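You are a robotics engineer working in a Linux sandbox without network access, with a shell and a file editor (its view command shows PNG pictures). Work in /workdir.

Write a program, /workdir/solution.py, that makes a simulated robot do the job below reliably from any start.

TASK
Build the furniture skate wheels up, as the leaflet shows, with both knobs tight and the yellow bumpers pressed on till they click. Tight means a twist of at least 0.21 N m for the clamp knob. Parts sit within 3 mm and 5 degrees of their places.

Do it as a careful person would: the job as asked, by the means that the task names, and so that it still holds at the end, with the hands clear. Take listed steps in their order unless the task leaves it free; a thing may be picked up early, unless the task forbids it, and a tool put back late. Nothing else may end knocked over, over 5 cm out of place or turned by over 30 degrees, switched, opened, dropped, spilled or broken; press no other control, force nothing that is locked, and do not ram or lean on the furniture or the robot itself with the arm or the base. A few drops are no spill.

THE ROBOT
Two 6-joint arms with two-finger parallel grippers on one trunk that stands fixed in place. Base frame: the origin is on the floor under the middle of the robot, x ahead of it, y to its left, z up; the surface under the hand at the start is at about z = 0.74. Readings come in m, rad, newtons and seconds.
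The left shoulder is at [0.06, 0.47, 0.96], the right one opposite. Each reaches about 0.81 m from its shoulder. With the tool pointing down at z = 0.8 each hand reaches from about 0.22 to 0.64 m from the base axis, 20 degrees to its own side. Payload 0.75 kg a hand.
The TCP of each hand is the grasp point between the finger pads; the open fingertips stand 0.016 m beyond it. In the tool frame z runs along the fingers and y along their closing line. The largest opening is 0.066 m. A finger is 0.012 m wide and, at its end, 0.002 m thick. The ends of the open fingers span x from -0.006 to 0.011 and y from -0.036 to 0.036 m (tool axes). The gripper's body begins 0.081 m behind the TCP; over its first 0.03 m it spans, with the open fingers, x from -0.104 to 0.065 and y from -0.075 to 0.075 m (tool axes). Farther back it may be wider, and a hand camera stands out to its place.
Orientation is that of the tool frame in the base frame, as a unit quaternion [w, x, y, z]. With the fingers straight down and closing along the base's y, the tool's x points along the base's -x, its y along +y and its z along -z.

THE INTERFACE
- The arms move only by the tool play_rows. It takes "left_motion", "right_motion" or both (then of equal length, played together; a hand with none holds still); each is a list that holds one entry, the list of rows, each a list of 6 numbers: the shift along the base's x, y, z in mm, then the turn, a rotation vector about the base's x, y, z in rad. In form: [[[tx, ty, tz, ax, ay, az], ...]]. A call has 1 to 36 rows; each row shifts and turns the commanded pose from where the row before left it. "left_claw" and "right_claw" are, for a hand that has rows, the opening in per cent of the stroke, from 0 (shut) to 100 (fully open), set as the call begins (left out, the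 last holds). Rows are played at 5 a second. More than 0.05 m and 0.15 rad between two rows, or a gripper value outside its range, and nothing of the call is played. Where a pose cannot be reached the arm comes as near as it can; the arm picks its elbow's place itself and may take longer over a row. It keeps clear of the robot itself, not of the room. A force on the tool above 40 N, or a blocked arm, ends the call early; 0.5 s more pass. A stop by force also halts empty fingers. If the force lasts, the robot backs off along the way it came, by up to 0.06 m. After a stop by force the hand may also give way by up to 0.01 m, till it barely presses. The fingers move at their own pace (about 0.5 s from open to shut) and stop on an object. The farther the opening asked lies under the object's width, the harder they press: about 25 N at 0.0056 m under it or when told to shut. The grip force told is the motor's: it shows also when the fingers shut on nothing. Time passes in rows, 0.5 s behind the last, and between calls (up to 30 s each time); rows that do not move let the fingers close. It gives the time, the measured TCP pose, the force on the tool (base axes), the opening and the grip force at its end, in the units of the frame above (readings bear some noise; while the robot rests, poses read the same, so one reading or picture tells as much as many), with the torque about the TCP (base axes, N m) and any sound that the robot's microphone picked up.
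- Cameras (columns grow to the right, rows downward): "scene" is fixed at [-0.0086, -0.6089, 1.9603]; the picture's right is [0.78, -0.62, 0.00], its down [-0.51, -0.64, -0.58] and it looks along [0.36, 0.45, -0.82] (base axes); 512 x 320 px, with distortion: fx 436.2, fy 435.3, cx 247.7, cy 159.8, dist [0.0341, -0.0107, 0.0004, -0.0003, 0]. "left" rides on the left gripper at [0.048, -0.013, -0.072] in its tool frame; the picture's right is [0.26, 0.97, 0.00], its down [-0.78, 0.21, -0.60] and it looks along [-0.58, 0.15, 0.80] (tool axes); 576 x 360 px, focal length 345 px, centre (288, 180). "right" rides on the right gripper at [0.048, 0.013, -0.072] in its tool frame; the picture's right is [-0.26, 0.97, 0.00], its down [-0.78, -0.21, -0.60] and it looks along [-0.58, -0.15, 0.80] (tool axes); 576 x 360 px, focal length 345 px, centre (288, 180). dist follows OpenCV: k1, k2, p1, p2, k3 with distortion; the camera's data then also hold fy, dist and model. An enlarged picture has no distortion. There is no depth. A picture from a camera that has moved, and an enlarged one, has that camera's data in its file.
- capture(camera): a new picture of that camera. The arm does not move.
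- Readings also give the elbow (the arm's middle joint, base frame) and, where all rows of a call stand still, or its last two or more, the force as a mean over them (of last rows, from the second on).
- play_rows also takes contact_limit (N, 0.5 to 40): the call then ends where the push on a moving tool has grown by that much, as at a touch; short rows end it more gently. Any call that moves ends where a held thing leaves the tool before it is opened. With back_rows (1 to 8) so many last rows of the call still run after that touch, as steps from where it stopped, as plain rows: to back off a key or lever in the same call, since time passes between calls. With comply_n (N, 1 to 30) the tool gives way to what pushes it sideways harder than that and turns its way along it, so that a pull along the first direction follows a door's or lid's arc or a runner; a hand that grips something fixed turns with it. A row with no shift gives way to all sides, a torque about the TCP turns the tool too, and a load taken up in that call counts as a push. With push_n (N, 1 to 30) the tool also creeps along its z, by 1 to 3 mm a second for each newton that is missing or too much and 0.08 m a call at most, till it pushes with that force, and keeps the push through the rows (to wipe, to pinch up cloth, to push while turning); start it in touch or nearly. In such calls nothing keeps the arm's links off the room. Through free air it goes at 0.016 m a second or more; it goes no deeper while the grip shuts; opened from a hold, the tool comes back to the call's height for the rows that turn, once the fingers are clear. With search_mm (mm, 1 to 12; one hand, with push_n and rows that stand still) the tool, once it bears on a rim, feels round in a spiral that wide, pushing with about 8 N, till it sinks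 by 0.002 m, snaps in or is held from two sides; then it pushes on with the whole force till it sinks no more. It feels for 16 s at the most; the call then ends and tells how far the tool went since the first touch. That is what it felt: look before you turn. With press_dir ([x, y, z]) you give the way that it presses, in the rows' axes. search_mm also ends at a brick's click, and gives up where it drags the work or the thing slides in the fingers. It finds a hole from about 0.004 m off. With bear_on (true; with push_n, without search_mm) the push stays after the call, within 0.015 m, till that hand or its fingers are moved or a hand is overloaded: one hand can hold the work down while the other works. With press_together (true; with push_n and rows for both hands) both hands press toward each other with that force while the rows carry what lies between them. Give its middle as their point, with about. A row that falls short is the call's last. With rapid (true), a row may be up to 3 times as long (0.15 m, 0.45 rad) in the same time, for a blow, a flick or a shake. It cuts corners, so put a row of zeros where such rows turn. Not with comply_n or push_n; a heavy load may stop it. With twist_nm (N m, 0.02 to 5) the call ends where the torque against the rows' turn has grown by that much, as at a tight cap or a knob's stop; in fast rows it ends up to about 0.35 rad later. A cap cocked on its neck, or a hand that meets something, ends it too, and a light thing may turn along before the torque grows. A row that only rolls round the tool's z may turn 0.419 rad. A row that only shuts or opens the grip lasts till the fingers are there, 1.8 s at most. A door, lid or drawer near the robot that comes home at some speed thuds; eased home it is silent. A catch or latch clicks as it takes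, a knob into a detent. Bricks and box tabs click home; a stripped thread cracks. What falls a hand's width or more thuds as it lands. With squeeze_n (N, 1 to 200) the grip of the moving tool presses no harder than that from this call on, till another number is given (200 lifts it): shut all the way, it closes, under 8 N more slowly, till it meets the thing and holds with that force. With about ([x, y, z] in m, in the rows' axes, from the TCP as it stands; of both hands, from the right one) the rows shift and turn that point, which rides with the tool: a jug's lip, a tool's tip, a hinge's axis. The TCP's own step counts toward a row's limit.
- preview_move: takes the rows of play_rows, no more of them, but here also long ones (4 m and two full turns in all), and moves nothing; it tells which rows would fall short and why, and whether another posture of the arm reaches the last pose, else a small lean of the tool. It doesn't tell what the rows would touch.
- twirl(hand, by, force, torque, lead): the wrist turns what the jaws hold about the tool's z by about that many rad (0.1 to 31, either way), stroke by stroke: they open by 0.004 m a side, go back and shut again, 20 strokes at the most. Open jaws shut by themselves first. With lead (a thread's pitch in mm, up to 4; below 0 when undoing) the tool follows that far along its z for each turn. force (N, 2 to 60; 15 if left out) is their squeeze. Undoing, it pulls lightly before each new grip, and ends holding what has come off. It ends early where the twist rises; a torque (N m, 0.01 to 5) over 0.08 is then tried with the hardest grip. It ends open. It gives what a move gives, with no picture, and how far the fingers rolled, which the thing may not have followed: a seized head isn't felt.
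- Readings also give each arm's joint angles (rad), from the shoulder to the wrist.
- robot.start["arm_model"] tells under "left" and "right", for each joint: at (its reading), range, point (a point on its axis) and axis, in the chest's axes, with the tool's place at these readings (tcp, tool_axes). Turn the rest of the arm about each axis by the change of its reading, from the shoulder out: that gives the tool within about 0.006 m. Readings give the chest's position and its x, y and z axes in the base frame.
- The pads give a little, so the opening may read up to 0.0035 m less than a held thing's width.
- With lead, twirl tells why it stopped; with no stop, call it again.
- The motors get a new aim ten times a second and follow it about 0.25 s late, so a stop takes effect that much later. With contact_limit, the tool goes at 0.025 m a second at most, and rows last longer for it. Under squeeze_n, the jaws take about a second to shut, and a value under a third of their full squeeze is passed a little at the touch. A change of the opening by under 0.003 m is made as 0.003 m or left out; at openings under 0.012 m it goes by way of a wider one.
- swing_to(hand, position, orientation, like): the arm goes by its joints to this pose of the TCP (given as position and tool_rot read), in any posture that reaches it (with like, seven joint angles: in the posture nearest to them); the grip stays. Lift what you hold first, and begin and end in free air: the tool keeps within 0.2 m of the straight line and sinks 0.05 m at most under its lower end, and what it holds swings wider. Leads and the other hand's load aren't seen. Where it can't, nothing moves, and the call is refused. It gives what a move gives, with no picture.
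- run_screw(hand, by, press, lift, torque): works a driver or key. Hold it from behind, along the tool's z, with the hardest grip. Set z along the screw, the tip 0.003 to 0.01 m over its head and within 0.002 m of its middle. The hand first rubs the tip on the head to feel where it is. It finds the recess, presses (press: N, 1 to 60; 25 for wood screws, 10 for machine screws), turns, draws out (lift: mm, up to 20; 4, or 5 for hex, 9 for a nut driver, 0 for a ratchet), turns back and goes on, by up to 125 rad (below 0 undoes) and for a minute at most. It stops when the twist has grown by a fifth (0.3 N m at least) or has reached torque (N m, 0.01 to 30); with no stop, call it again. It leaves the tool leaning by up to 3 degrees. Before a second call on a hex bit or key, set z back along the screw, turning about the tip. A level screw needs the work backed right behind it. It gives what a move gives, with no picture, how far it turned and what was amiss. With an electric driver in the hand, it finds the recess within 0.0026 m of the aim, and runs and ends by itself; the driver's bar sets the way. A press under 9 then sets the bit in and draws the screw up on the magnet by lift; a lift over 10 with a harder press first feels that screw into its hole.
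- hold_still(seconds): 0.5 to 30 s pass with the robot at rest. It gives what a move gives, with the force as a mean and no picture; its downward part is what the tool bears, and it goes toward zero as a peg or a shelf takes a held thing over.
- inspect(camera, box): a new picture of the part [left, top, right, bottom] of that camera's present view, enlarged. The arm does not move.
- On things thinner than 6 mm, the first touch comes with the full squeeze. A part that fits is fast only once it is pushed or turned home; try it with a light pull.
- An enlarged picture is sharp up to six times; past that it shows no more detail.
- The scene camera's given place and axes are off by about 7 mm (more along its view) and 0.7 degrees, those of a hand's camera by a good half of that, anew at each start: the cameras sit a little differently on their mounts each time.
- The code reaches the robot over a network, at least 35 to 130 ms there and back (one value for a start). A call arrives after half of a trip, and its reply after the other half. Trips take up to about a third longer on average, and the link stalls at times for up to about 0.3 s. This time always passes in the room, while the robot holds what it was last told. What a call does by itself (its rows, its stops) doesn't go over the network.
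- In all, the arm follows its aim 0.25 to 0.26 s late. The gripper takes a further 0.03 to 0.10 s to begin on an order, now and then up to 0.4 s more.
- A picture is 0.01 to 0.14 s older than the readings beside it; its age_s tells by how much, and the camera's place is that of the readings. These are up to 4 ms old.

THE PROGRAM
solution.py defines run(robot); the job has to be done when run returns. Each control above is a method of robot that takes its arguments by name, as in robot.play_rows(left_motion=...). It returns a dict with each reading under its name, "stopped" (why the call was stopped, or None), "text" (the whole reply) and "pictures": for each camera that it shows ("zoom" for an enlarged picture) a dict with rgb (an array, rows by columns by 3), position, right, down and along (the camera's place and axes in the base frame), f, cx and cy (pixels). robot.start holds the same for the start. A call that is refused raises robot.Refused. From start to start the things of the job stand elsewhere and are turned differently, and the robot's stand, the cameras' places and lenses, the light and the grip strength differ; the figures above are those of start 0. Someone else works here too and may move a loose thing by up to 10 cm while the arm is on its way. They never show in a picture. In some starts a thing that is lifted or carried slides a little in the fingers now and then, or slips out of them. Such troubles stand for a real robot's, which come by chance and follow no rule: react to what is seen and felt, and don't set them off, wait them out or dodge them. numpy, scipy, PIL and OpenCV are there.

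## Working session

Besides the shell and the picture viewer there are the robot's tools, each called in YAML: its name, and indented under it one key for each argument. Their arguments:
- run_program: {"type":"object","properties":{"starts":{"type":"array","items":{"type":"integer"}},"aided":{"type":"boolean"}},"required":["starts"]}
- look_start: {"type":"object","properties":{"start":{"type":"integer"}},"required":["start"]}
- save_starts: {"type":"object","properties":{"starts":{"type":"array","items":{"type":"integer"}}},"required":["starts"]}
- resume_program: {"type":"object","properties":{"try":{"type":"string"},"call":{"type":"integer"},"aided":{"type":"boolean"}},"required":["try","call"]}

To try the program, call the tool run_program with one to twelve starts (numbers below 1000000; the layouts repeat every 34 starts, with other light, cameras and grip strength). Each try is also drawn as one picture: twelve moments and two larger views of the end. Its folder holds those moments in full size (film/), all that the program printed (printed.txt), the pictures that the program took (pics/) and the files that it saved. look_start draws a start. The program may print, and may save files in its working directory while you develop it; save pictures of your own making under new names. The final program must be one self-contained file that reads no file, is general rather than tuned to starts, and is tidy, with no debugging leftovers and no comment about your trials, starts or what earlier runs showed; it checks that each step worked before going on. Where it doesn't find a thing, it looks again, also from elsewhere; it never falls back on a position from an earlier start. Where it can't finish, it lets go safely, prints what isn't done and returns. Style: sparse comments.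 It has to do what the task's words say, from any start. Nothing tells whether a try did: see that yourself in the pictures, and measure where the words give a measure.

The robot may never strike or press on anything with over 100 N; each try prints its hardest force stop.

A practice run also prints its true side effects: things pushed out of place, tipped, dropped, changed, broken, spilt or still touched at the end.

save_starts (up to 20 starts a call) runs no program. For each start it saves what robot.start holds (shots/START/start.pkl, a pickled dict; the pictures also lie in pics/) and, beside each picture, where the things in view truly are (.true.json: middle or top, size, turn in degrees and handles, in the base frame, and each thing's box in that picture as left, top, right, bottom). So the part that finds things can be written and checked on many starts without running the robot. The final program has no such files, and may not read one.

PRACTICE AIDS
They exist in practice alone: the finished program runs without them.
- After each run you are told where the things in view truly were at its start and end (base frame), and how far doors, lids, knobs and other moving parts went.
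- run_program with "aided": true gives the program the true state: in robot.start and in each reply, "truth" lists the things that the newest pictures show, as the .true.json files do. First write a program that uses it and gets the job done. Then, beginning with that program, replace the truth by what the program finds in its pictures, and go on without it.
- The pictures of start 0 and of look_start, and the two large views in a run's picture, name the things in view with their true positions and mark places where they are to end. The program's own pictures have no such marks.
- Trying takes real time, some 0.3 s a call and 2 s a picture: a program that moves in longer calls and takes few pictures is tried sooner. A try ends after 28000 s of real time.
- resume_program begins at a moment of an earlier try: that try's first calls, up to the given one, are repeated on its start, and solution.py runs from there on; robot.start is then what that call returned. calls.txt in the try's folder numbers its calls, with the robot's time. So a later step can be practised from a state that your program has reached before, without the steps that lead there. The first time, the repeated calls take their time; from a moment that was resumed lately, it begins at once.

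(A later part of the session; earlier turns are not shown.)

```bash
cd /workdir && ls && wc -l src/* && cat mk.sh && cat ed.py
```

```text
build.sh
cl.py
collect.py
dev.py
drops.py
e1.py
e2.py
e3.py
ed.py
exlib.py
exp.py
fake.py
grab.py
jointlog.py
kin.py
kin_test.py
lag.py
lib0.py
load.txt
mk.sh
montage.py
noway.py
pics
rect.py
replay.py
runs
shots
show.py
sim.py
simrun.sh
sol.py
solution.py
src
src_old1
src_old2
src_old3
src_old4
src_old5
start0
states.py
sumry.py
t.py
t2.py
t3.py
t4.py
t5.py
t6.py
t7.py
t8.py
trace.py
truths.py
tt.sh
tv.py
v
views.py
  131 src/a_base.py
  157 src/b_models.py
  156 src/c_vision.py
  306 src/d_kin.py
  377 src/e_find.py
  716 src/f_job.py
 1843 total
sh build.sh; cat sol.py trace.py "$@" > solution.py; python3 -m pyflakes sol.py 2>/dev/null; python3 -c "import ast;ast.parse(open('solution.py').read())"
K='src/d_kin.py'; F='src/e_find.py'; J='src/f_job.py'; C='src/c_vision.py'; A='src/a_base.py'; B='src/b_models.py'
def sub(f,a,b,n=1):
    s=open(f).read(); assert s.count(a)==n,(f,a,s.count(a)); open(f,'w').write(s.replace(a,b))
```

```bash
cd /workdir && cat src/a_base.py src/b_models.py
```

```text
"""Builds the furniture skate: castors, keeper bars, clamp knobs, corner bumpers."""
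import copy

import cv2
import numpy as np
from scipy import ndimage
from scipy.spatial import ConvexHull
from scipy.spatial.transform import Rotation

MM = 0.001
DEG = np.pi / 180
UP = np.array([0.0, 0.0, 1.0])
HANDS = ("left", "right")


class Setback(Exception):
    """A step did not work; it may be tried again."""


class Astray(Setback):
    """An arm has not got where it was sent."""


class NoWay(Setback):
    """No grasp serves, as things lie now."""


# ---------------------------------------------------------------- geometry

def norm(v):
    return np.linalg.norm(v, axis=-1)


def unit(v):
    return v / norm(v)[..., None]


def exp(w):
    return Rotation.from_rotvec(w).as_matrix()


def log(R):
    return Rotation.from_matrix(R).as_rotvec()


def flip(R):
    return np.swapaxes(R, -1, -2)


def rot(axis, a):
    i, j = (axis + 1) % 3, (axis + 2) % 3
    R = np.zeros(np.shape(a) + (3, 3))
    R[..., axis, axis] = 1
    R[..., i, i] = R[..., j, j] = np.cos(a)
    R[..., j, i], R[..., i, j] = np.sin(a), -np.sin(a)
    return R


def pose(p=(0, 0, 0), R=np.eye(3)):
    T = np.zeros(np.broadcast_shapes(np.shape(p)[:-1], np.shape(R)[:-2]) + (4, 4))
    T[..., :3, :3], T[..., :3, 3], T[..., 3, 3] = R, p, 1
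    return T


def inv(T):
    return np.linalg.inv(T)


def apply(T, P):
    """Points moved by one pose or by each of a stack of poses."""
    shift = T[..., :3, 3] if np.ndim(P) == 1 else T[..., None, :3, 3]
    return np.asarray(P, float) @ flip(T[..., :3, :3]) + shift


def about(R, centre):
    return pose(centre - R @ centre, R)


def twist(x, centre):
    """The motion that turns by x[3:] about centre and shifts by x[:3]."""
    return pose(x[:3]) @ about(exp(x[3:]), centre)


def gap(A, B):
    """Shift and turn from pose A to pose B."""
    return np.concatenate([B[..., :3, 3] - A[..., :3, 3], log(B[..., :3, :3] @ flip(A[..., :3, :3]))], -1)


def nudged(T, d):
    return pose(T[..., :3, 3] + d[..., :3], exp(d[..., 3:]) @ T[..., :3, :3])


def between(A, B, n):
    return nudged(A, np.outer(np.linspace(0, 1, n + 1), gap(A, B)))


def raised(T, dz):
    return pose(np.multiply.outer(dz, UP)) @ T


def wrap(a, period=2 * np.pi):
    return (a + period / 2) % period - period / 2


def yaw_of(T):
    return np.arctan2(T[1, 0] - T[0, 1], T[0, 0] + T[1, 1])


def lean_of(T):
    return np.arccos(np.clip(T[2, 2], -1, 1))


def spread(shift, turn, R=np.eye(3)):
    """A pose covariance from standard deviations along the axes R."""
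    axes = np.kron(np.eye(2), R)
    return axes @ np.diag(np.r_[np.broadcast_to(shift, 3), np.broadcast_to(turn, 3)] ** 2) @ axes.T


def lever(arm):
    """Carries a shift and turn over to a point that lies arm farther on."""
    L = np.eye(6)
    L[:3, 3:] = np.cross(np.eye(3), arm).T
    return L


def grid(*axes):
    return np.stack(np.meshgrid(*axes, indexing="ij"), -1).reshape(-1, len(axes))


def ramp(x, lo, hi):
    return np.clip((x - lo) / (hi - lo), 0, 1)


# ---------------------------------------------------------------- shapes

class Solid:
    """A convex piece of one material, with sample points along its edges."""

    def __init__(self, points, stuff, step=1.5 * MM, creases=False, traced=True, where=None, warp=None):
        hull = ConvexHull(points)
        _, first, face = np.unique(hull.equations.round(5), axis=0, return_index=True, return_inverse=True)
        self.planes, self.corners = hull.equations[first], hull.points[hull.vertices]
        self.stuff, self.creases, self.traced = stuff, creases, traced
        self.middle = (self.corners.max(0) + self.corners.min(0)) / 2
        self.radius = np.linalg.norm(self.corners - self.middle, axis=1).max()
        self.bulky = hull.volume > 30 * MM ** 3
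        face, samples, faces = face.ravel(), [], []
        for i, (tri, others) in enumerate(zip(hull.simplices, hull.neighbors)):
            for k, j in enumerate(others):
                if face[i] < face[j]:
                    a, b = hull.points[np.delete(tri, k)]
                    ends = np.linspace(a, b, max(1, round(np.linalg.norm(b - a) / step)) + 1)
                    samples.append(np.stack([ends[:-1], ends[1:]], 1))
                    faces += [(face[i], face[j])] * (len(ends) - 1)
        samples, faces = np.vstack(samples), np.array(faces)
        if where:
            keep = where(samples.mean(1))
            samples, faces = samples[keep], faces[keep]
        self.normals = self.planes[faces, :3]
        self.levels = self.planes[faces, 3]
        if warp:
            samples, self.corners = warp(samples), warp(self.corners)
        self.points, self.along = samples.mean(1), samples[:, 1] - samples[:, 0]
        self.outward = unit(self.normals.sum(1))
        self.sharp = (self.normals[:, 0] * self.normals[:, 1]).sum(1) < 0.3

    def moved(self, T):
        other, R = copy.copy(self), T[:3, :3].T
        other.corners, other.points, other.middle = (apply(T, P) for P in (self.corners, self.points, self.middle))
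        other.along, other.outward, other.normals = self.along @ R, self.outward @ R, self.normals @ R
        other.planes, other.levels = self.planes @ inv(T), self.levels - other.normals @ T[:3, 3]
        return other

    def blocks(self, eye, P):
        """Which of the sight lines from eye to the points P pass through this solid."""
        d = P - eye
        rate = d @ self.planes[:, :3].T
        t = -(self.planes[:, :3] @ eye + self.planes[:, 3]) / np.where(rate == 0, 1e-12, rate)
        enter = np.maximum(np.where(rate < 0, t, -np.inf).max(1), 0)
        return enter < np.minimum(np.where(rate >= 0, t, np.inf).min(1), 1)


def box(x, y, z):
    return grid(x, y, z) * MM


def lathe(profile, at=(0, 0), sides=32):
    """Points of an upright body of revolution from (radius, height) pairs in mm."""
    a = np.arange(sides) * 2 * np.pi / sides
    grow = 1 + (np.pi / sides) ** 2 / 3
    return np.vstack([np.c_[at[0] + r * grow * np.cos(a), at[1] + r * grow * np.sin(a), 0 * a + z]
                      for r, z in profile]) * MM


def rounded(x, y, r, z):
    return np.vstack([lathe([(r, z[0]), (r, z[1])], at, 16) for at in grid((r - x, x - r), (r - y, y - r))])


def disc(at, r, z, stuff="", sides=16):
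    return Solid(lathe([(r, z - 0.1), (r, z)], at, sides), stuff)


def post(at, r, neck, tip, top, sides):
    body = lathe([(r, 0), (r, neck), (tip, top - 0.1)], at, sides)
    return [Solid(body, "shade", where=lambda P: P[:, 2] < (top - 0.3) * MM), disc(at, tip, top, "steel", sides)]


def about_axle(profile, sides=40):
    return lathe(profile, sides=sides)[:, ::-1] + (0, 0, AXLE)


def lobed(P, depth=0.1):
    swell = 1 + depth * (1 + np.cos(6 * np.arctan2(P[..., 1:2], P[..., :1])))
    return np.concatenate([P[..., :2] * swell, P[..., 2:]], -1)


def fingers(width):
    """Both fingers in the tool's frame; only their ends are traced."""
    wedge = finger_wedge(16, -60) + (0, width / 2, 0)
    return [Solid(wedge * (1, s, 1), "dark", where=lambda P: P[:, 2] > -22 * MM) for s in (-1, 1)]


# The deck's frame: origin in the middle of its top, x along its short side.
BOARD_Z, TABLE_Z = -21 * MM, -35 * MM
BOARD_HALF = np.array([154.5, 440]) * MM
STUDS = grid([0], (-85, 85))
CASTOR_SEATS = grid((-64, 64), (-85, 85))
HOLES = grid((-22, 22), (-20, 20))
PINS = (CASTOR_SEATS[:, None] + HOLES).reshape(-1, 2)
PEGS = grid((-87, 87), (-137, 137))
AXLE, CLEAR = 34 * MM, 72 * MM

JIG = [Solid(box((sx * a, sx * 110.85), (sy * b, sy * 160.7), (-21, -10.8)), "wood", 2 * MM,
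             where=lambda P: (abs(P[:, :2]) > (0.11, 0.16)).any(1))
       for sx, sy in grid((-1, 1), (-1, 1)) for a, b in ((101, 121.5), (71.7, 151))]
BOARD = [Solid(box((-154.5, 154.5), (-440, 440), (-35, -21.1)), "wood", 50 * MM, traced=False),
         Solid(box((-150.6, 150.6), (-436, 436), (-21.1, -21)), "mat", 3 * MM)]
DECK = ([Solid(rounded(99.75, 149.7, 12, (-17.8, 0)), "wood", 2 * MM,
               where=lambda P: (abs(P[:, :2]) < (0.068, 0.118)).any(1))]
        + sum((post(at, 3, 4.9, 1.5, 8.1, 12) for at in PINS), [])
        + sum((post(at, 4.6, 10.2, 3.1, 12.5, 16) for at in PEGS), [])
        + sum((post(at, 3.85, 25.3, 3, 26.3, 16) for at in STUDS), []))
BENCH = DECK + BOARD + JIG

# A part's frame: origin in the middle of its underside, z up, x along the axle or the bar.
CASTOR = ([Solid(about_axle([(22.4, -8.8), (24.1, -8.1), (24.85, -6.4), (24.85, 6.4), (24.1, 8.1), (22.4, 8.8)]), "red"),
           Solid(box((-30, 30), (-29, 29), (2, 2.1)), "")]
          + [disc(at, 3.35, 2.15) for at in HOLES]
          + [Solid(np.vstack([box((s * 11, s * 13.5), (-24, 24), [2]), box((s * 11, s * 13.5), (-11, 11), [43])]),
                   "", traced=False) for s in (-1, 1)]
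          + [Solid(box((-29, 29), (-28, 28), (0, 1)), "", 50 * MM, traced=False)])
BAR = [Solid(box((-46, 46), (-16, 16), (0.2, 11.8)), "blue", creases=True), disc((0, 0), 4.6, 11.85)]
KNOB = [Solid(lathe([(13.2, 12.5), (13.2, 26)], sides=48), "black", creases=True, warp=lobed),
        Solid(lathe([(10.5, 0), (10.5, 12.5)]), "yellow")]
BUMPER = [Solid(lathe([(15.1, 0), (17.4, 2.3), (17.4, 16.8), (16.4, 19.1), (14.1, 20.1)]), "yellow")]

# What stands round the board: the leaflet, the wall, and odds and ends beyond both ends.
AROUND = [Solid(points, "", 1.0, traced=False) for points in (
    np.vstack([box((165, 300), (-180, 180), [-35]), box((260, 300), (-180, 180), [260])]),
    box((290, 330), (-900, 900), (-35, 500)),
    box((-300, 300), (540, 800), (-35, 20)), box((-300, 300), (-800, -540), (-35, 20)))]


def surface(corners, step):
    """Points all over a box or wedge, given by its corners in the order of box()."""
    c = corners.reshape(2, 2, 2, 3)
    ticks = [np.linspace(0, 1, int(norm(np.diff(c, axis=k)).max() / step) + 2) for k in range(3)]
    u = grid(*ticks)
    u = u[((u == 0) | (u == 1)).any(1)]
    w = np.stack([1 - u, u], -1)
    return np.einsum("ni,nj,nk,ijkd->nd", w[:, 0], w[:, 1], w[:, 2], c)


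def finger_wedge(far, near):
    """The corners of the part of a shut finger between two places along the tool's z."""
    end, root = box((-1.9, 8.1), (0, 1.8), [16]), box((-27.8, 24.2), (7.1, 33.8), [-60])
    return np.stack([end + (root - end) * (16 - z) / 76 for z in (far, near)], 1).reshape(-1, 3)


FINGER = np.vstack([surface(finger_wedge(16, -14), 6 * MM), surface(finger_wedge(-20, -62), 13 * MM)])
PALM = np.vstack([surface(box(*sides), 28 * MM) for sides in (
    ((-22, 22), (-75, 75), (-96, -72)), ((-30, 30), (-35, 35), (-230, -100)),
    ((42, 68), (-28, 28), (-95, -70)), ((-115, -60), (-25, 25), (-140, -100)))])


def gripper(width):
    finger = FINGER + (0, width / 2, 0)
    return np.vstack([finger, finger * (1, -1, 1), PALM])
```

```bash
cd /workdir && cat src/c_vision.py src/d_kin.py
```

```text
# ---------------------------------------------------------------- pictures

class View:
    """A picture, its camera's pose, and the solids known to stand in the way."""

    def __init__(self, shot, T=None, cast=(0, 0)):
        self.rgb = shot["rgb"].astype(np.float32)
        self.f, self.centre = shot["f"], np.array([shot["cx"], shot["cy"]]) - 0.5
        self.size = np.array(self.rgb.shape[1::-1])
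        self.T = pose(shot["position"], np.c_[shot["right"], shot["down"], shot["along"]]) if T is None else T
        self.screens, self.pivot, self.cov = [], self.T[:3, 3], np.zeros((6, 6))
        r, g, b = np.log(cv2.GaussianBlur(self.rgb, (0, 0), 0.8) + 6).transpose(2, 0, 1)
        self.light, self.tints = g, np.dstack([r - g, b - g])
        r, b = r - cast[0], b - cast[1]
        green = cv2.GaussianBlur(g - (r + b) / 2, (0, 0), 1.5)
        yellow = ramp(g - b - 0.8 * (r - g), 0.45, 0.75) * ramp(r - g, -0.1, 0.05)
        red = ramp(r - g, 0.55, 0.85)
        blue = ramp(b - r, 0.25, 0.6)
        wood = ramp(r - b, 0.25, 0.6) * (1 - red) * (1 - yellow)
        plain = (1 - red) * (1 - yellow) * (1 - blue)
        dim = plain * (1 - wood) * ramp(g, 4.9, 4.5)
        self.maps = {"yellow": yellow, "red": red, "blue": blue, "wood": wood, "mat": dim,
                     "black": dim * ramp(green, 0.045, 0.005), "dark": plain * ramp(g, 4.7, 3.6),
                     "steel": plain * ramp(r - b, 0.7, 0.2), "shade": -2.5 * g}

    def project(self, P):
        C = apply(inv(self.T), P)
        return self.centre + self.f * C[..., :2] / np.maximum(C[..., 2:], 1e-3)

    def holds(self, uv, rim=0):
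        return ((uv >= rim) & (uv <= self.size - 1 - rim)).all(-1)

    def rays(self, uv):
        uv = np.asarray(uv, float)
        return np.concatenate([(uv - self.centre) / self.f, np.ones_like(uv[..., :1])], -1) @ self.T[:3, :3].T

    def on_level(self, uv, z):
        d = self.rays(uv)
        return self.T[:3, 3] + d * (z - self.T[2, 3]) / np.minimum(d[..., 2:], -1e-3)

    def hidden(self, P, bodies):
        out = np.zeros(len(P), bool)
        for solids, T in bodies:
            eye, Q = apply(inv(T), self.T[:3, 3]), apply(inv(T), P)
            to = np.array([s.middle for s in solids]) - eye
            near = (to ** 2).sum(1) - (unit(Q - eye) @ to.T) ** 2 < np.array([s.radius for s in solids]) ** 2
            for k in np.flatnonzero(near.any(0)):
                out[near[:, k]] |= solids[k].blocks(eye, Q[near[:, k]])
        return out

    def covered(self, bodies):
        """The pixels that some bodies take up."""
        mask = np.zeros(self.size[::-1], np.uint8)
        for solids, T in bodies:
            for solid in solids:
                P = apply(T, solid.corners)
                if (apply(inv(self.T), P)[:, 2] > 0).any():
                    cv2.fillConvexPoly(mask, cv2.convexHull(self.project(P).astype(np.int32)), 1)
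        return cv2.dilate(mask, np.ones((7, 7), np.uint8)) > 0

    def doubt_at(self, p):
        L = lever(p - self.pivot)
        return L @ self.cov @ L.T

    def outline(self, solids, T):
        """The visible contour samples of a body: points, picture normals, weights, materials."""
        eye, parts = apply(inv(T), self.T[:3, 3]), []
        for s in solids:
            if s.traced:
                front = s.normals @ eye + s.levels > 0
                rim = front[:, 0] != front[:, 1]
                use = rim | (front[:, 0] & s.sharp & s.creases)
                parts.append((s.points[use], s.along[use], s.outward[use], np.where(rim[use], s.stuff, "")))
        Q, along, outward, stuff = (np.concatenate(x) for x in zip(*parts))
        P = apply(T, Q)
        uv = self.project(P)
        tangent = self.project(apply(T, Q + along * 0.1)) - uv
        length = np.linalg.norm(tangent, axis=1) + 1e-9
        normal = tangent[:, ::-1] * (1, -1) / length[:, None]
        lifted = apply(T, Q + outward * 0.15 * MM)
        normal *= np.where(((self.project(lifted) - uv) * normal).sum(1) < 0, -1, 1)[:, None]
        keep = self.holds(uv, 3) & (apply(inv(self.T), P)[:, 2] > 0.01)
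        clear = lifted + unit(self.T[:3, 3] - P) * MM
        keep[keep] = ~self.hidden(clear[keep], [(solids, T)] + self.screens)
        return Q[keep], normal[keep], np.minimum(length[keep] * 10 / 4, 1), stuff[keep]

    def across(self, image, uv, normal, steps):
        side = normal[:, ::-1] * (1, -1)
        at = (uv[:, None] + steps[:, None] * normal[:, None]).astype(np.float32)
        return sum(cv2.remap(image, at + (k * side[:, None]).astype(np.float32), None, cv2.INTER_LINEAR,
                             borderMode=cv2.BORDER_REPLICATE) for k in (-1, 0, 1)) / 3

    def edges(self, uv, normal, stuff, reach):
        """How far out along its normal each sample's edge lies, and how clear that edge is."""
        pad = 6
        steps = np.arange(-2 * reach - pad, 2 * reach + pad + 1) / 2
        colour = self.across(self.rgb, uv, normal, steps)
        slope = ndimage.gaussian_filter1d(colour, 1.6, axis=1, order=1)
        change = np.linalg.norm(slope, axis=2)
        tint = slope / (ndimage.gaussian_filter1d(colour, 1.6, axis=1) + 20)
        shade = tint.mean(2, keepdims=True)
        score = np.minimum(np.sqrt(shade[..., 0] ** 2 + 6 * ((tint - shade) ** 2).sum(2)) * 16, 1)
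        for name in self.maps.keys() & set(stuff):
            use = stuff == name
            inside = self.across(self.maps[name], uv[use], normal[use], steps)
            glossy = 0.6 * score[use] if name == "black" else 0
            score[use] = np.maximum(-ndimage.gaussian_filter1d(inside, 2.6, axis=1, order=1) * 8, glossy)
        score = np.clip(score, 0, 1)[:, pad:-pad]
        best = (score * np.exp(-0.5 * (steps[pad:-pad] / reach) ** 2)).argmax(1)
        row = np.arange(len(uv))[:, None]
        near = best[:, None] + pad + np.arange(-3, 4)
        top = near[row[:, 0], change[row, near].argmax(1)]
        a, b, c = change[row, top[:, None] + (-1, 0, 1)].T
        offset = steps[top] + 0.25 * np.clip((a - c) / np.minimum(a - 2 * b + c, -1e-6), -1, 1)
        return offset, ramp(score[row[:, 0], best], 0.08, 0.4)


class Fit:
    """A body's pose, drawn from a guess onto its contours in one or more views.

    cov is the guess's covariance: shift and turn about centre, in the views' axes."""

    def __init__(self, views, solids, guess, cov, centre=None, reaches=(14, 9, 5, 3, 2), start=np.zeros(6)):
        centre = guess[:3, 3] if centre is None else centre
        prior, x = inv(cov), start
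        self.cov, self.share, self.count = cov, 0.0, 0.0
        for reach in reaches:
            T, found = twist(x, centre) @ guess, []
            for view in views:
                Q, normal, weight, stuff = view.outline(solids, T)
                if len(Q):
                    uv = view.project(apply(T, Q))
                    offset, clear = view.edges(uv, normal, stuff, reach)
                    found.append((view, Q, normal, weight, clear, (uv * normal).sum(1) + offset))
            if not found:
                break
            scale = max(0.7, reach / 3)
            for _ in range(4):
                T, H, g, good = twist(x, centre) @ guess, prior.copy(), -prior @ x, 0.0
                for view, Q, normal, weight, clear, seen in found:
                    P = apply(T, Q)
                    miss = seen - (view.project(P) * normal).sum(1)
                    C = apply(inv(view.T), P)
                    push = np.c_[normal, -(normal * C[:, :2]).sum(1) / C[:, 2]] * view.f / C[:, 2:]
                    push = push @ view.T[:3, :3].T
                    J = np.c_[push, np.cross(P - centre - x[:3], push)]
                    w = weight * clear / (1 + (miss / (2 * scale)) ** 2) ** 2 / (2 * scale) ** 2
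                    H += (J.T * w) @ J
                    g += (J.T * w) @ miss
                    good += (weight * clear)[abs(miss) < 1.3].sum()
                x = x + np.linalg.solve(H, g)
            self.cov, self.count = np.linalg.inv(H), good
            self.share = good / sum(f[3].sum() for f in found)
        self.x, self.T = x, twist(x, centre) @ guess


# ---------------------------------------------------------------- arm

STIFFNESS = np.array([43, 265, 227, 10.4, 37, 10.4])
PLAY = np.array([2, 15, 9, 4, 4.5, 4]) / 1000
NIMBLE = np.array([1, 0, 0, 0.4, 1, 0])
DOWNWARD = np.r_[-UP, 0, 0, 0]


class Chain:
    """The kinematics of one arm. With all joints at zero it points straight up."""

    def __init__(self, model, chest):
        real = [i for i, axis in enumerate(model["axis"]) if norm(np.array(axis)) > 0.5]
        T, points, signs = np.eye(4), [], []
        for i, k in zip(real, (2, 1, 1, 2, 1, 2)):
            point, axis = np.array(model["point"][i]), np.array(model["axis"][i])
            points.append(apply(T, point))
            signs.append(np.sign((T[:3, :3] @ axis)[k]))
            T = T @ about(exp(-model["at"][i] * unit(axis)), point)
        self.shoulder = points[1] + np.round(chest, 3)
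        upper = (points[2] - points[1]) * (1, 0, 1)
        self.upper, self.kink = norm(upper), np.arctan2(upper[0], upper[2])
        self.fore = points[4][2] - points[2][2]
        self.hand = apply(T, model["tcp"])[2] - points[4][2]
        self.limits = np.sort(np.array(model["range"])[real] * np.array(signs)[:, None], axis=1)

    def frames(self, q):
        """The tool's pose, and a point on and the direction of each joint's axis."""
        a, b, c, d, e, f = np.moveaxis(q, -1, 0)
        R1 = rot(2, a)
        R3 = R1 @ rot(1, b + c)
        R5 = R3 @ rot(2, d) @ rot(1, e)
        elbow = self.shoulder + (R1 @ rot(1, b + self.kink))[..., 2] * self.upper
        wrist = elbow + R3[..., 2] * self.fore
        points = [self.shoulder, self.shoulder, elbow, wrist, wrist, wrist]
        axes = [UP, R1[..., 1], R1[..., 1], R3[..., 2], R5[..., 1], R5[..., 2]]
        return pose(wrist + R5[..., 2] * self.hand, R5 @ rot(2, f)), points, axes

    def tool(self, q):
        return self.frames(q)[0]

    def wrist_ahead(self, q):
        reach = self.upper * np.sin(q[..., 1] + self.kink) + self.fore * np.sin(q[..., 1] + q[..., 2])
        return self.shoulder[0] + reach * np.cos(q[..., 0])

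    def jacobian(self, q):
        T, points, axes = self.frames(q)
        return np.c_[np.cross(axes, T[:3, 3] - np.array(points)), axes].T

    def joints(self, T, least_bend=0.22):
        """The joint angles for a tool pose; beyond its reach the arm is stretched toward it."""
        w = T[..., :3, 3] - T[..., :3, 2] * self.hand - self.shoulder
        cosine = (norm(w) ** 2 - self.upper ** 2 - self.fore ** 2) / (2 * self.upper * self.fore)
        bend = np.arccos(np.clip(cosine, -1, np.cos(least_bend)))
        waist = np.arctan2(w[..., 1], w[..., 0])
        slope = (np.arctan2(norm(w[..., :2]), w[..., 2])
                 - np.arctan2(self.fore * np.sin(bend), self.upper + self.fore * np.cos(bend)))
        M = flip(rot(2, waist) @ rot(1, slope + bend)) @ T[..., :3, :3]
        return np.stack([waist, slope - self.kink, bend + self.kink, np.arctan2(M[..., 1, 2], M[..., 0, 2]),
                         np.arccos(np.clip(M[..., 2, 2], -1, 1)), np.arctan2(M[..., 2, 1], -M[..., 2, 0])], -1)


def aim(p, heading, tilt):
    """A tool pose that leans by tilt toward heading, with the camera on its upper side."""
    return pose(p, rot(2, heading) @ rot(1, np.pi - tilt) @ rot(2, np.pi))


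class Arm:
    """One arm with its hand and camera. Poses are true ones, in the deck's frame.

    The joints lag behind their aim by their friction, so the aim is led ahead by as much.
    The readings' errors are learnt from where the bench shows in the pictures."""

    def __init__(self, robot, side):
        self.robot, self.side, self.sign = robot, side, 1 if side == "left" else -1
        self.chain = Chain(robot.start["arm_model"][side], robot.start["chest position"])
        self.bounds = self.chain.limits + (0.04, -0.04)
        self.bounds[2:5, 0] = -np.inf, -2.0, 0.2
        self.bounds[3, 1] = 2.0
        self.clicks, self.tried = [], []
        self.take(robot.start)
        plumb = pose(self.read[:3, 3], rot(1, np.pi))
        self.command = plumb if norm(gap(self.read, plumb)) < 4 * DEG else self.read
        self.offset, self.lead, self.lag_known = np.zeros(6), np.zeros(6), False
        self.base, self.zero, self.tip = np.eye(4), np.zeros(6), np.eye(4)
        self.cov = np.diag(np.r_[0.01, 0.015, 0.02, 0.04, 0.04, 0.05, [2 * MM] * 3, [0.01] * 3,
                                 0.02, 0.02, 0.006, 0.003, 0.003, 0.04] ** 2)
        self.mount = inv(self.read) @ View(robot.start["pictures"][side]).T
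        self.cast, self.slip, self.held = np.zeros(2), np.eye(4), None

    # ---- where it is

    def take(self, reply):
        w, x, y, z = reply[self.side + "_tool_rot"]
        self.read = pose(reply[self.side + "_position"], Rotation.from_quat([x, y, z, w]).as_matrix())
        self.q = self.chain.joints(self.read, 0)
        self.width, self.bearing = reply[self.side + "_gripper_width"], reply[self.side + "_force"][2] > 18
        self.torque = (UP - self.read[:3, 2]) @ reply[self.side + "_wrist_torque"] / 2
        if any(sound in str(reply.get("heard")) for sound in ("snap", "click")):
            self.clicks.append(self.tool()[:2, 3])
        return reply

    def tool(self, q=None):
        return self.slip @ self.base @ self.chain.tool((self.q if q is None else q) + self.zero) @ self.tip

    def joints(self, T):
        return self.chain.joints(inv(self.slip @ self.base) @ T @ inv(self.tip)) - self.zero

    def bend(self, q):
        return q[..., 2] + self.zero[2] - self.chain.kink

    def spare(self, q):
        """How far the joints are from the bounds that they are kept within, and the wrist from the trunk."""
        inside = np.minimum(q - self.bounds[:, 0], self.bounds[:, 1] - q).min(-1)
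        return np.min([inside, self.bend(q) - 0.3, 5 * (self.chain.wrist_ahead(q) - 0.24)], 0)

    def retried(self, poses):
        """A cost for poses that are like those tried before."""
        return sum(0.7 * ramp(norm(norm((poses - T) * (1, 1, 1, 10))), 0.7, 0) for T in self.tried)

    def sensitivity(self):
        T, turn = self.tool(), np.kron(np.eye(2), self.base[:3, :3])
        return np.c_[turn @ self.chain.jacobian(self.q + self.zero), np.kron(np.eye(2), T[:3, :3]), lever(T[:3, 3])]

    def doubt(self):
        B = self.sensitivity()
        return B @ self.cov @ B.T + spread(1.3 * MM, 0.009)

    def learn(self, T, cov):
        """Takes in the tool's pose as seen; what the model can't explain is kept as slip."""
        self.slip = np.eye(4)
        B, S = self.sensitivity(), self.doubt()
        gain = self.cov @ B.T @ inv(S)
        x = gain @ gap(self.tool(), T)
        self.cov = self.cov - gain @ (S - cov) @ gain.T
        self.zero, self.tip = self.zero + x[:6], self.tip @ twist(x[6:12], np.zeros(3))
        self.base = twist(x[12:], np.zeros(3)) @ self.base
        self.slip = T @ inv(self.tool())

    # ---- moving

    def send(self, goals, may_stop=False, **options):
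        """Plays commanded poses as rows; tells whether they were stopped."""
        rows, last = [], self.command
        for goal in goals:
            row, last = gap(last, goal), goal
            n = int(max(norm(row[:3]) / 0.049, norm(row[3:]) / 0.148)) + 1
            rows += [row * (1000, 1000, 1000, 1, 1, 1) / n] * n
        for batch in np.array_split(np.array(rows), (len(rows) + 35) // 36):
            reply = self.take(self.robot.play_rows(**{self.side + "_motion": [batch.tolist()]}, **options))
            if reply["stopped"]:
                self.lead, self.command, self.lag_known = np.zeros(6), self.read, False
                if may_stop:
                    return True
                raise Setback(reply["stopped"])
        self.command = last
        return False

    def claw(self, width):
        return {self.side + "_claw": float(np.clip(width / 0.066 * 100, 0, 100))}

    def grip(self, width, squeeze=200):
        self.send([self.command], True, squeeze_n=squeeze, **self.claw(width))
        return self.width

    def push(self, force):
        return self.send([self.command] * 6, True, push_n=force, press_dir=[0, 0, -1])

    def rest(self, seconds):
        self.take(self.robot.hold_still(seconds=seconds))

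    def note_lag(self):
        due = self.chain.tool(self.q + self.lead * PLAY)
        self.offset, self.lag_known = gap(due, self.command), True
        if norm(self.offset[:3]) > 45 * MM or norm(self.offset[3:]) > 12 * DEG:
            self.command, self.offset = due, np.zeros(6)
            raise Astray("the %s arm did not get where it was sent" % self.side)

    def led(self, path, push):
        """The commands that take the joints on along a path while the hand pushes down with a force."""
        goals = []
        for before, q in zip(path, path[1:]):
            self.lead = np.clip(self.lead + (q - before) / 0.002, -1, 1)
            give = push * DOWNWARD @ self.chain.jacobian(q) / STIFFNESS
            goals.append(nudged(self.chain.tool(q + self.lead * PLAY + give), self.offset))
        return goals

    def follow(self, path, touching=False, push=0, **options):
        """Plays joint positions; in free air, what is left of the lag is learnt."""
        stopped = self.send(self.led(np.vstack([self.q, path]), push), **options)
        if not (stopped or touching):
            self.note_lag()
        return stopped

    def trace(self, path, speed, **options):
        """Follows a dense joint path, eased at both ends; speed is in m per row."""
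        tools = self.chain.tool(path)
        d = gap(tools[:-1], tools[1:])
        effort = np.max([norm(d[:, :3]) / speed, norm(d[:, 3:]) / 0.135, abs(np.diff(path, axis=0)).max(1) / 0.25], 0)
        s = np.r_[0, np.cumsum(effort + 1e-9)]
        for n in range(1, 400):
            pace = np.minimum(np.minimum((np.arange(n) + 1) / 1.7, (n - np.arange(n)) / 2.8), 1)
            if pace.sum() >= s[-1]:
                break
        at = np.cumsum(pace) / pace.sum() * s[-1]
        return self.follow(np.stack([np.interp(at, s, q) for q in path.T], 1), **options)

    def bounded(self, path):
        return np.clip(path, *(self.bounds + (-0.03, 0.03)).T)

    def posture(self, poses):
        """The joint path through poses, from the present joint angles on."""
        return np.vstack([self.q, self.bounded(np.unwrap(np.vstack([self.q, self.joints(poses)]), axis=0)[1:])])

    def line(self, T, speed=20 * MM, **options):
        return self.trace(self.posture(between(self.tool(), T, 12)[1:]), speed, **options)

    def descend(self, T):
        """Comes down to T from a fixed height, so that the joints lag alike each time."""
        heights = np.array([40, 40, 31, 21, 13, 6, 2, 0]) * MM
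        if self.tool()[2, 3] < T[2, 3] + 25 * MM:
            self.line(raised(self.tool(), T[2, 3] + 25 * MM - self.tool()[2, 3]), 12 * MM, touching=True)
        self.follow(self.posture(raised(T, heights))[1:])

    def steer(self, point, shift, touching=False):
        """Shifts a point of the hand a little; sideways this takes the waist and wrist alone, which lag least."""
        J, turn = self.chain.jacobian(self.q), self.base[:3, :3].T
        moves = (lever(turn @ (point - self.tool()[:3, 3])) @ J)[:3]
        side, shift = moves[:2] * NIMBLE, turn @ shift
        dq = NIMBLE * (side.T @ np.linalg.solve(side @ side.T + 3e-4 * np.eye(2), shift[:2]))
        if abs(dq[0]) > 0.0005:
            dq[0], self.lead[0] = dq[0] + (np.sign(dq[0]) - self.lead[0]) * PLAY[0], np.sign(dq[0])
        goal = nudged(raised(self.command, shift[2] - moves[2] @ dq), J @ dq)
        self.send(between(self.command, goal, 2)[1:])
        if not touching:
            self.note_lag()

    def ease(self, T, within=1.3 * MM):
        """Steers down to T from just above it, or until the hand bears on something."""
        for n in range(8):
            miss = gap(self.tool(), T)[:3]
            if self.bearing or (norm(miss[:2]) < within and miss[2] > -within) or (n > 3 and miss[2] > -5 * MM):
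                break
            self.steer(self.tool()[:3, 3], np.r_[0.8 * miss[:2], np.clip(miss[2], -6 * MM, 0)], True)
        note("eased", self, T)

    def route(self, T):
        """The joint path up, over everything on the bench, and down to T."""
        cloud = gripper(self.width)
        if self.held:
            cloud = np.vstack([cloud, apply(self.held.grip, self.held.kind.corners)])

        def lifted(poses):
            return raised(poses, np.maximum(CLEAR - apply(poses, cloud)[..., 2].min(-1), 0))

        up = self.posture(between(self.tool(), lifted(self.tool()), 6))
        down = np.unwrap(self.bounded(self.joints(between(T, lifted(T), 6))), axis=0)[::-1]
        across = np.linspace(up[-1], down[0], 40)
        across = across + wrap(self.joints(lifted(self.tool(across))) - across)
        return np.vstack([up, self.bounded(across), down])

    def travel(self, T, **options):
        self.slip = np.eye(4)
        try:
            self.trace(self.route(T), 38 * MM, **options)
        except Astray:
            self.trace(self.route(T), 38 * MM, **options)

    # ---- its camera

    def overview(self, p, height):
        """A pose from which the camera looks down on p."""
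        to = p[:2] - apply(self.base, self.chain.shoulder)[:2]
        poses = aim(np.r_[p[:2], height - 0.085], np.arctan2(to[1], to[0]) + self.sign * 0.4, 35 * DEG)
        poses = pose(np.outer(np.arange(30) * -0.01, np.r_[unit(to), 0])) @ poses
        return poses[np.argmax(self.spare(self.joints(poses)) > 0.02)]

    def viewpoints(self, p):
        """Poses within reach from which the camera looks at p, and the directions it looks from."""
        slant, bearing, roll = grid((10, 25, 40, 50), np.arange(0, 360, 30), np.arange(0, 360, 30)).T * DEG
        cameras = pose(p, rot(2, bearing) @ rot(1, np.pi - slant) @ rot(2, roll)) @ pose(UP * -0.21)
        poses = cameras @ inv(self.mount)
        q, lowest = self.joints(poses), apply(poses, gripper(0.066))[..., 2].min(1)
        fine = (self.spare(q) > 0.05) & (self.bend(q) > 0.65) & (lowest > CLEAR - 5 * MM)
        return poses[fine], -cameras[fine, :3, 2]

    def shoot(self):
        return self.robot.capture(camera=self.side)["pictures"][self.side]

    def view(self, shot):
        self.slip = np.eye(4)
        view = View(shot, self.tool() @ self.mount, self.cast)
        view.screens = [(fingers(self.width + 0.5 * MM), self.tool())]
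        return view

    def calibrate(self, shots):
        """Finds the camera's true place on the hand from the fingers in some pictures."""
        views, pair = [View(shot, self.mount) for shot in shots], fingers(self.width)
        starts = grid((-4, 0, 4), (-4, 0, 4), np.arange(-15, 16, 5)) * MM @ self.mount[:3, :3].T
        fit = max((Fit(views, pair, np.eye(4), spread(5 * MM, 0.004), self.mount[:3, 3], (14, 8, 5, 3), np.r_[d, 0, 0, 0])
                   for d in starts), key=lambda f: f.count)
        if fit.share > 0.4:
            self.mount = inv(fit.T) @ self.mount
        note("mount", self.side, fit.share, fit.x * 1000)
```

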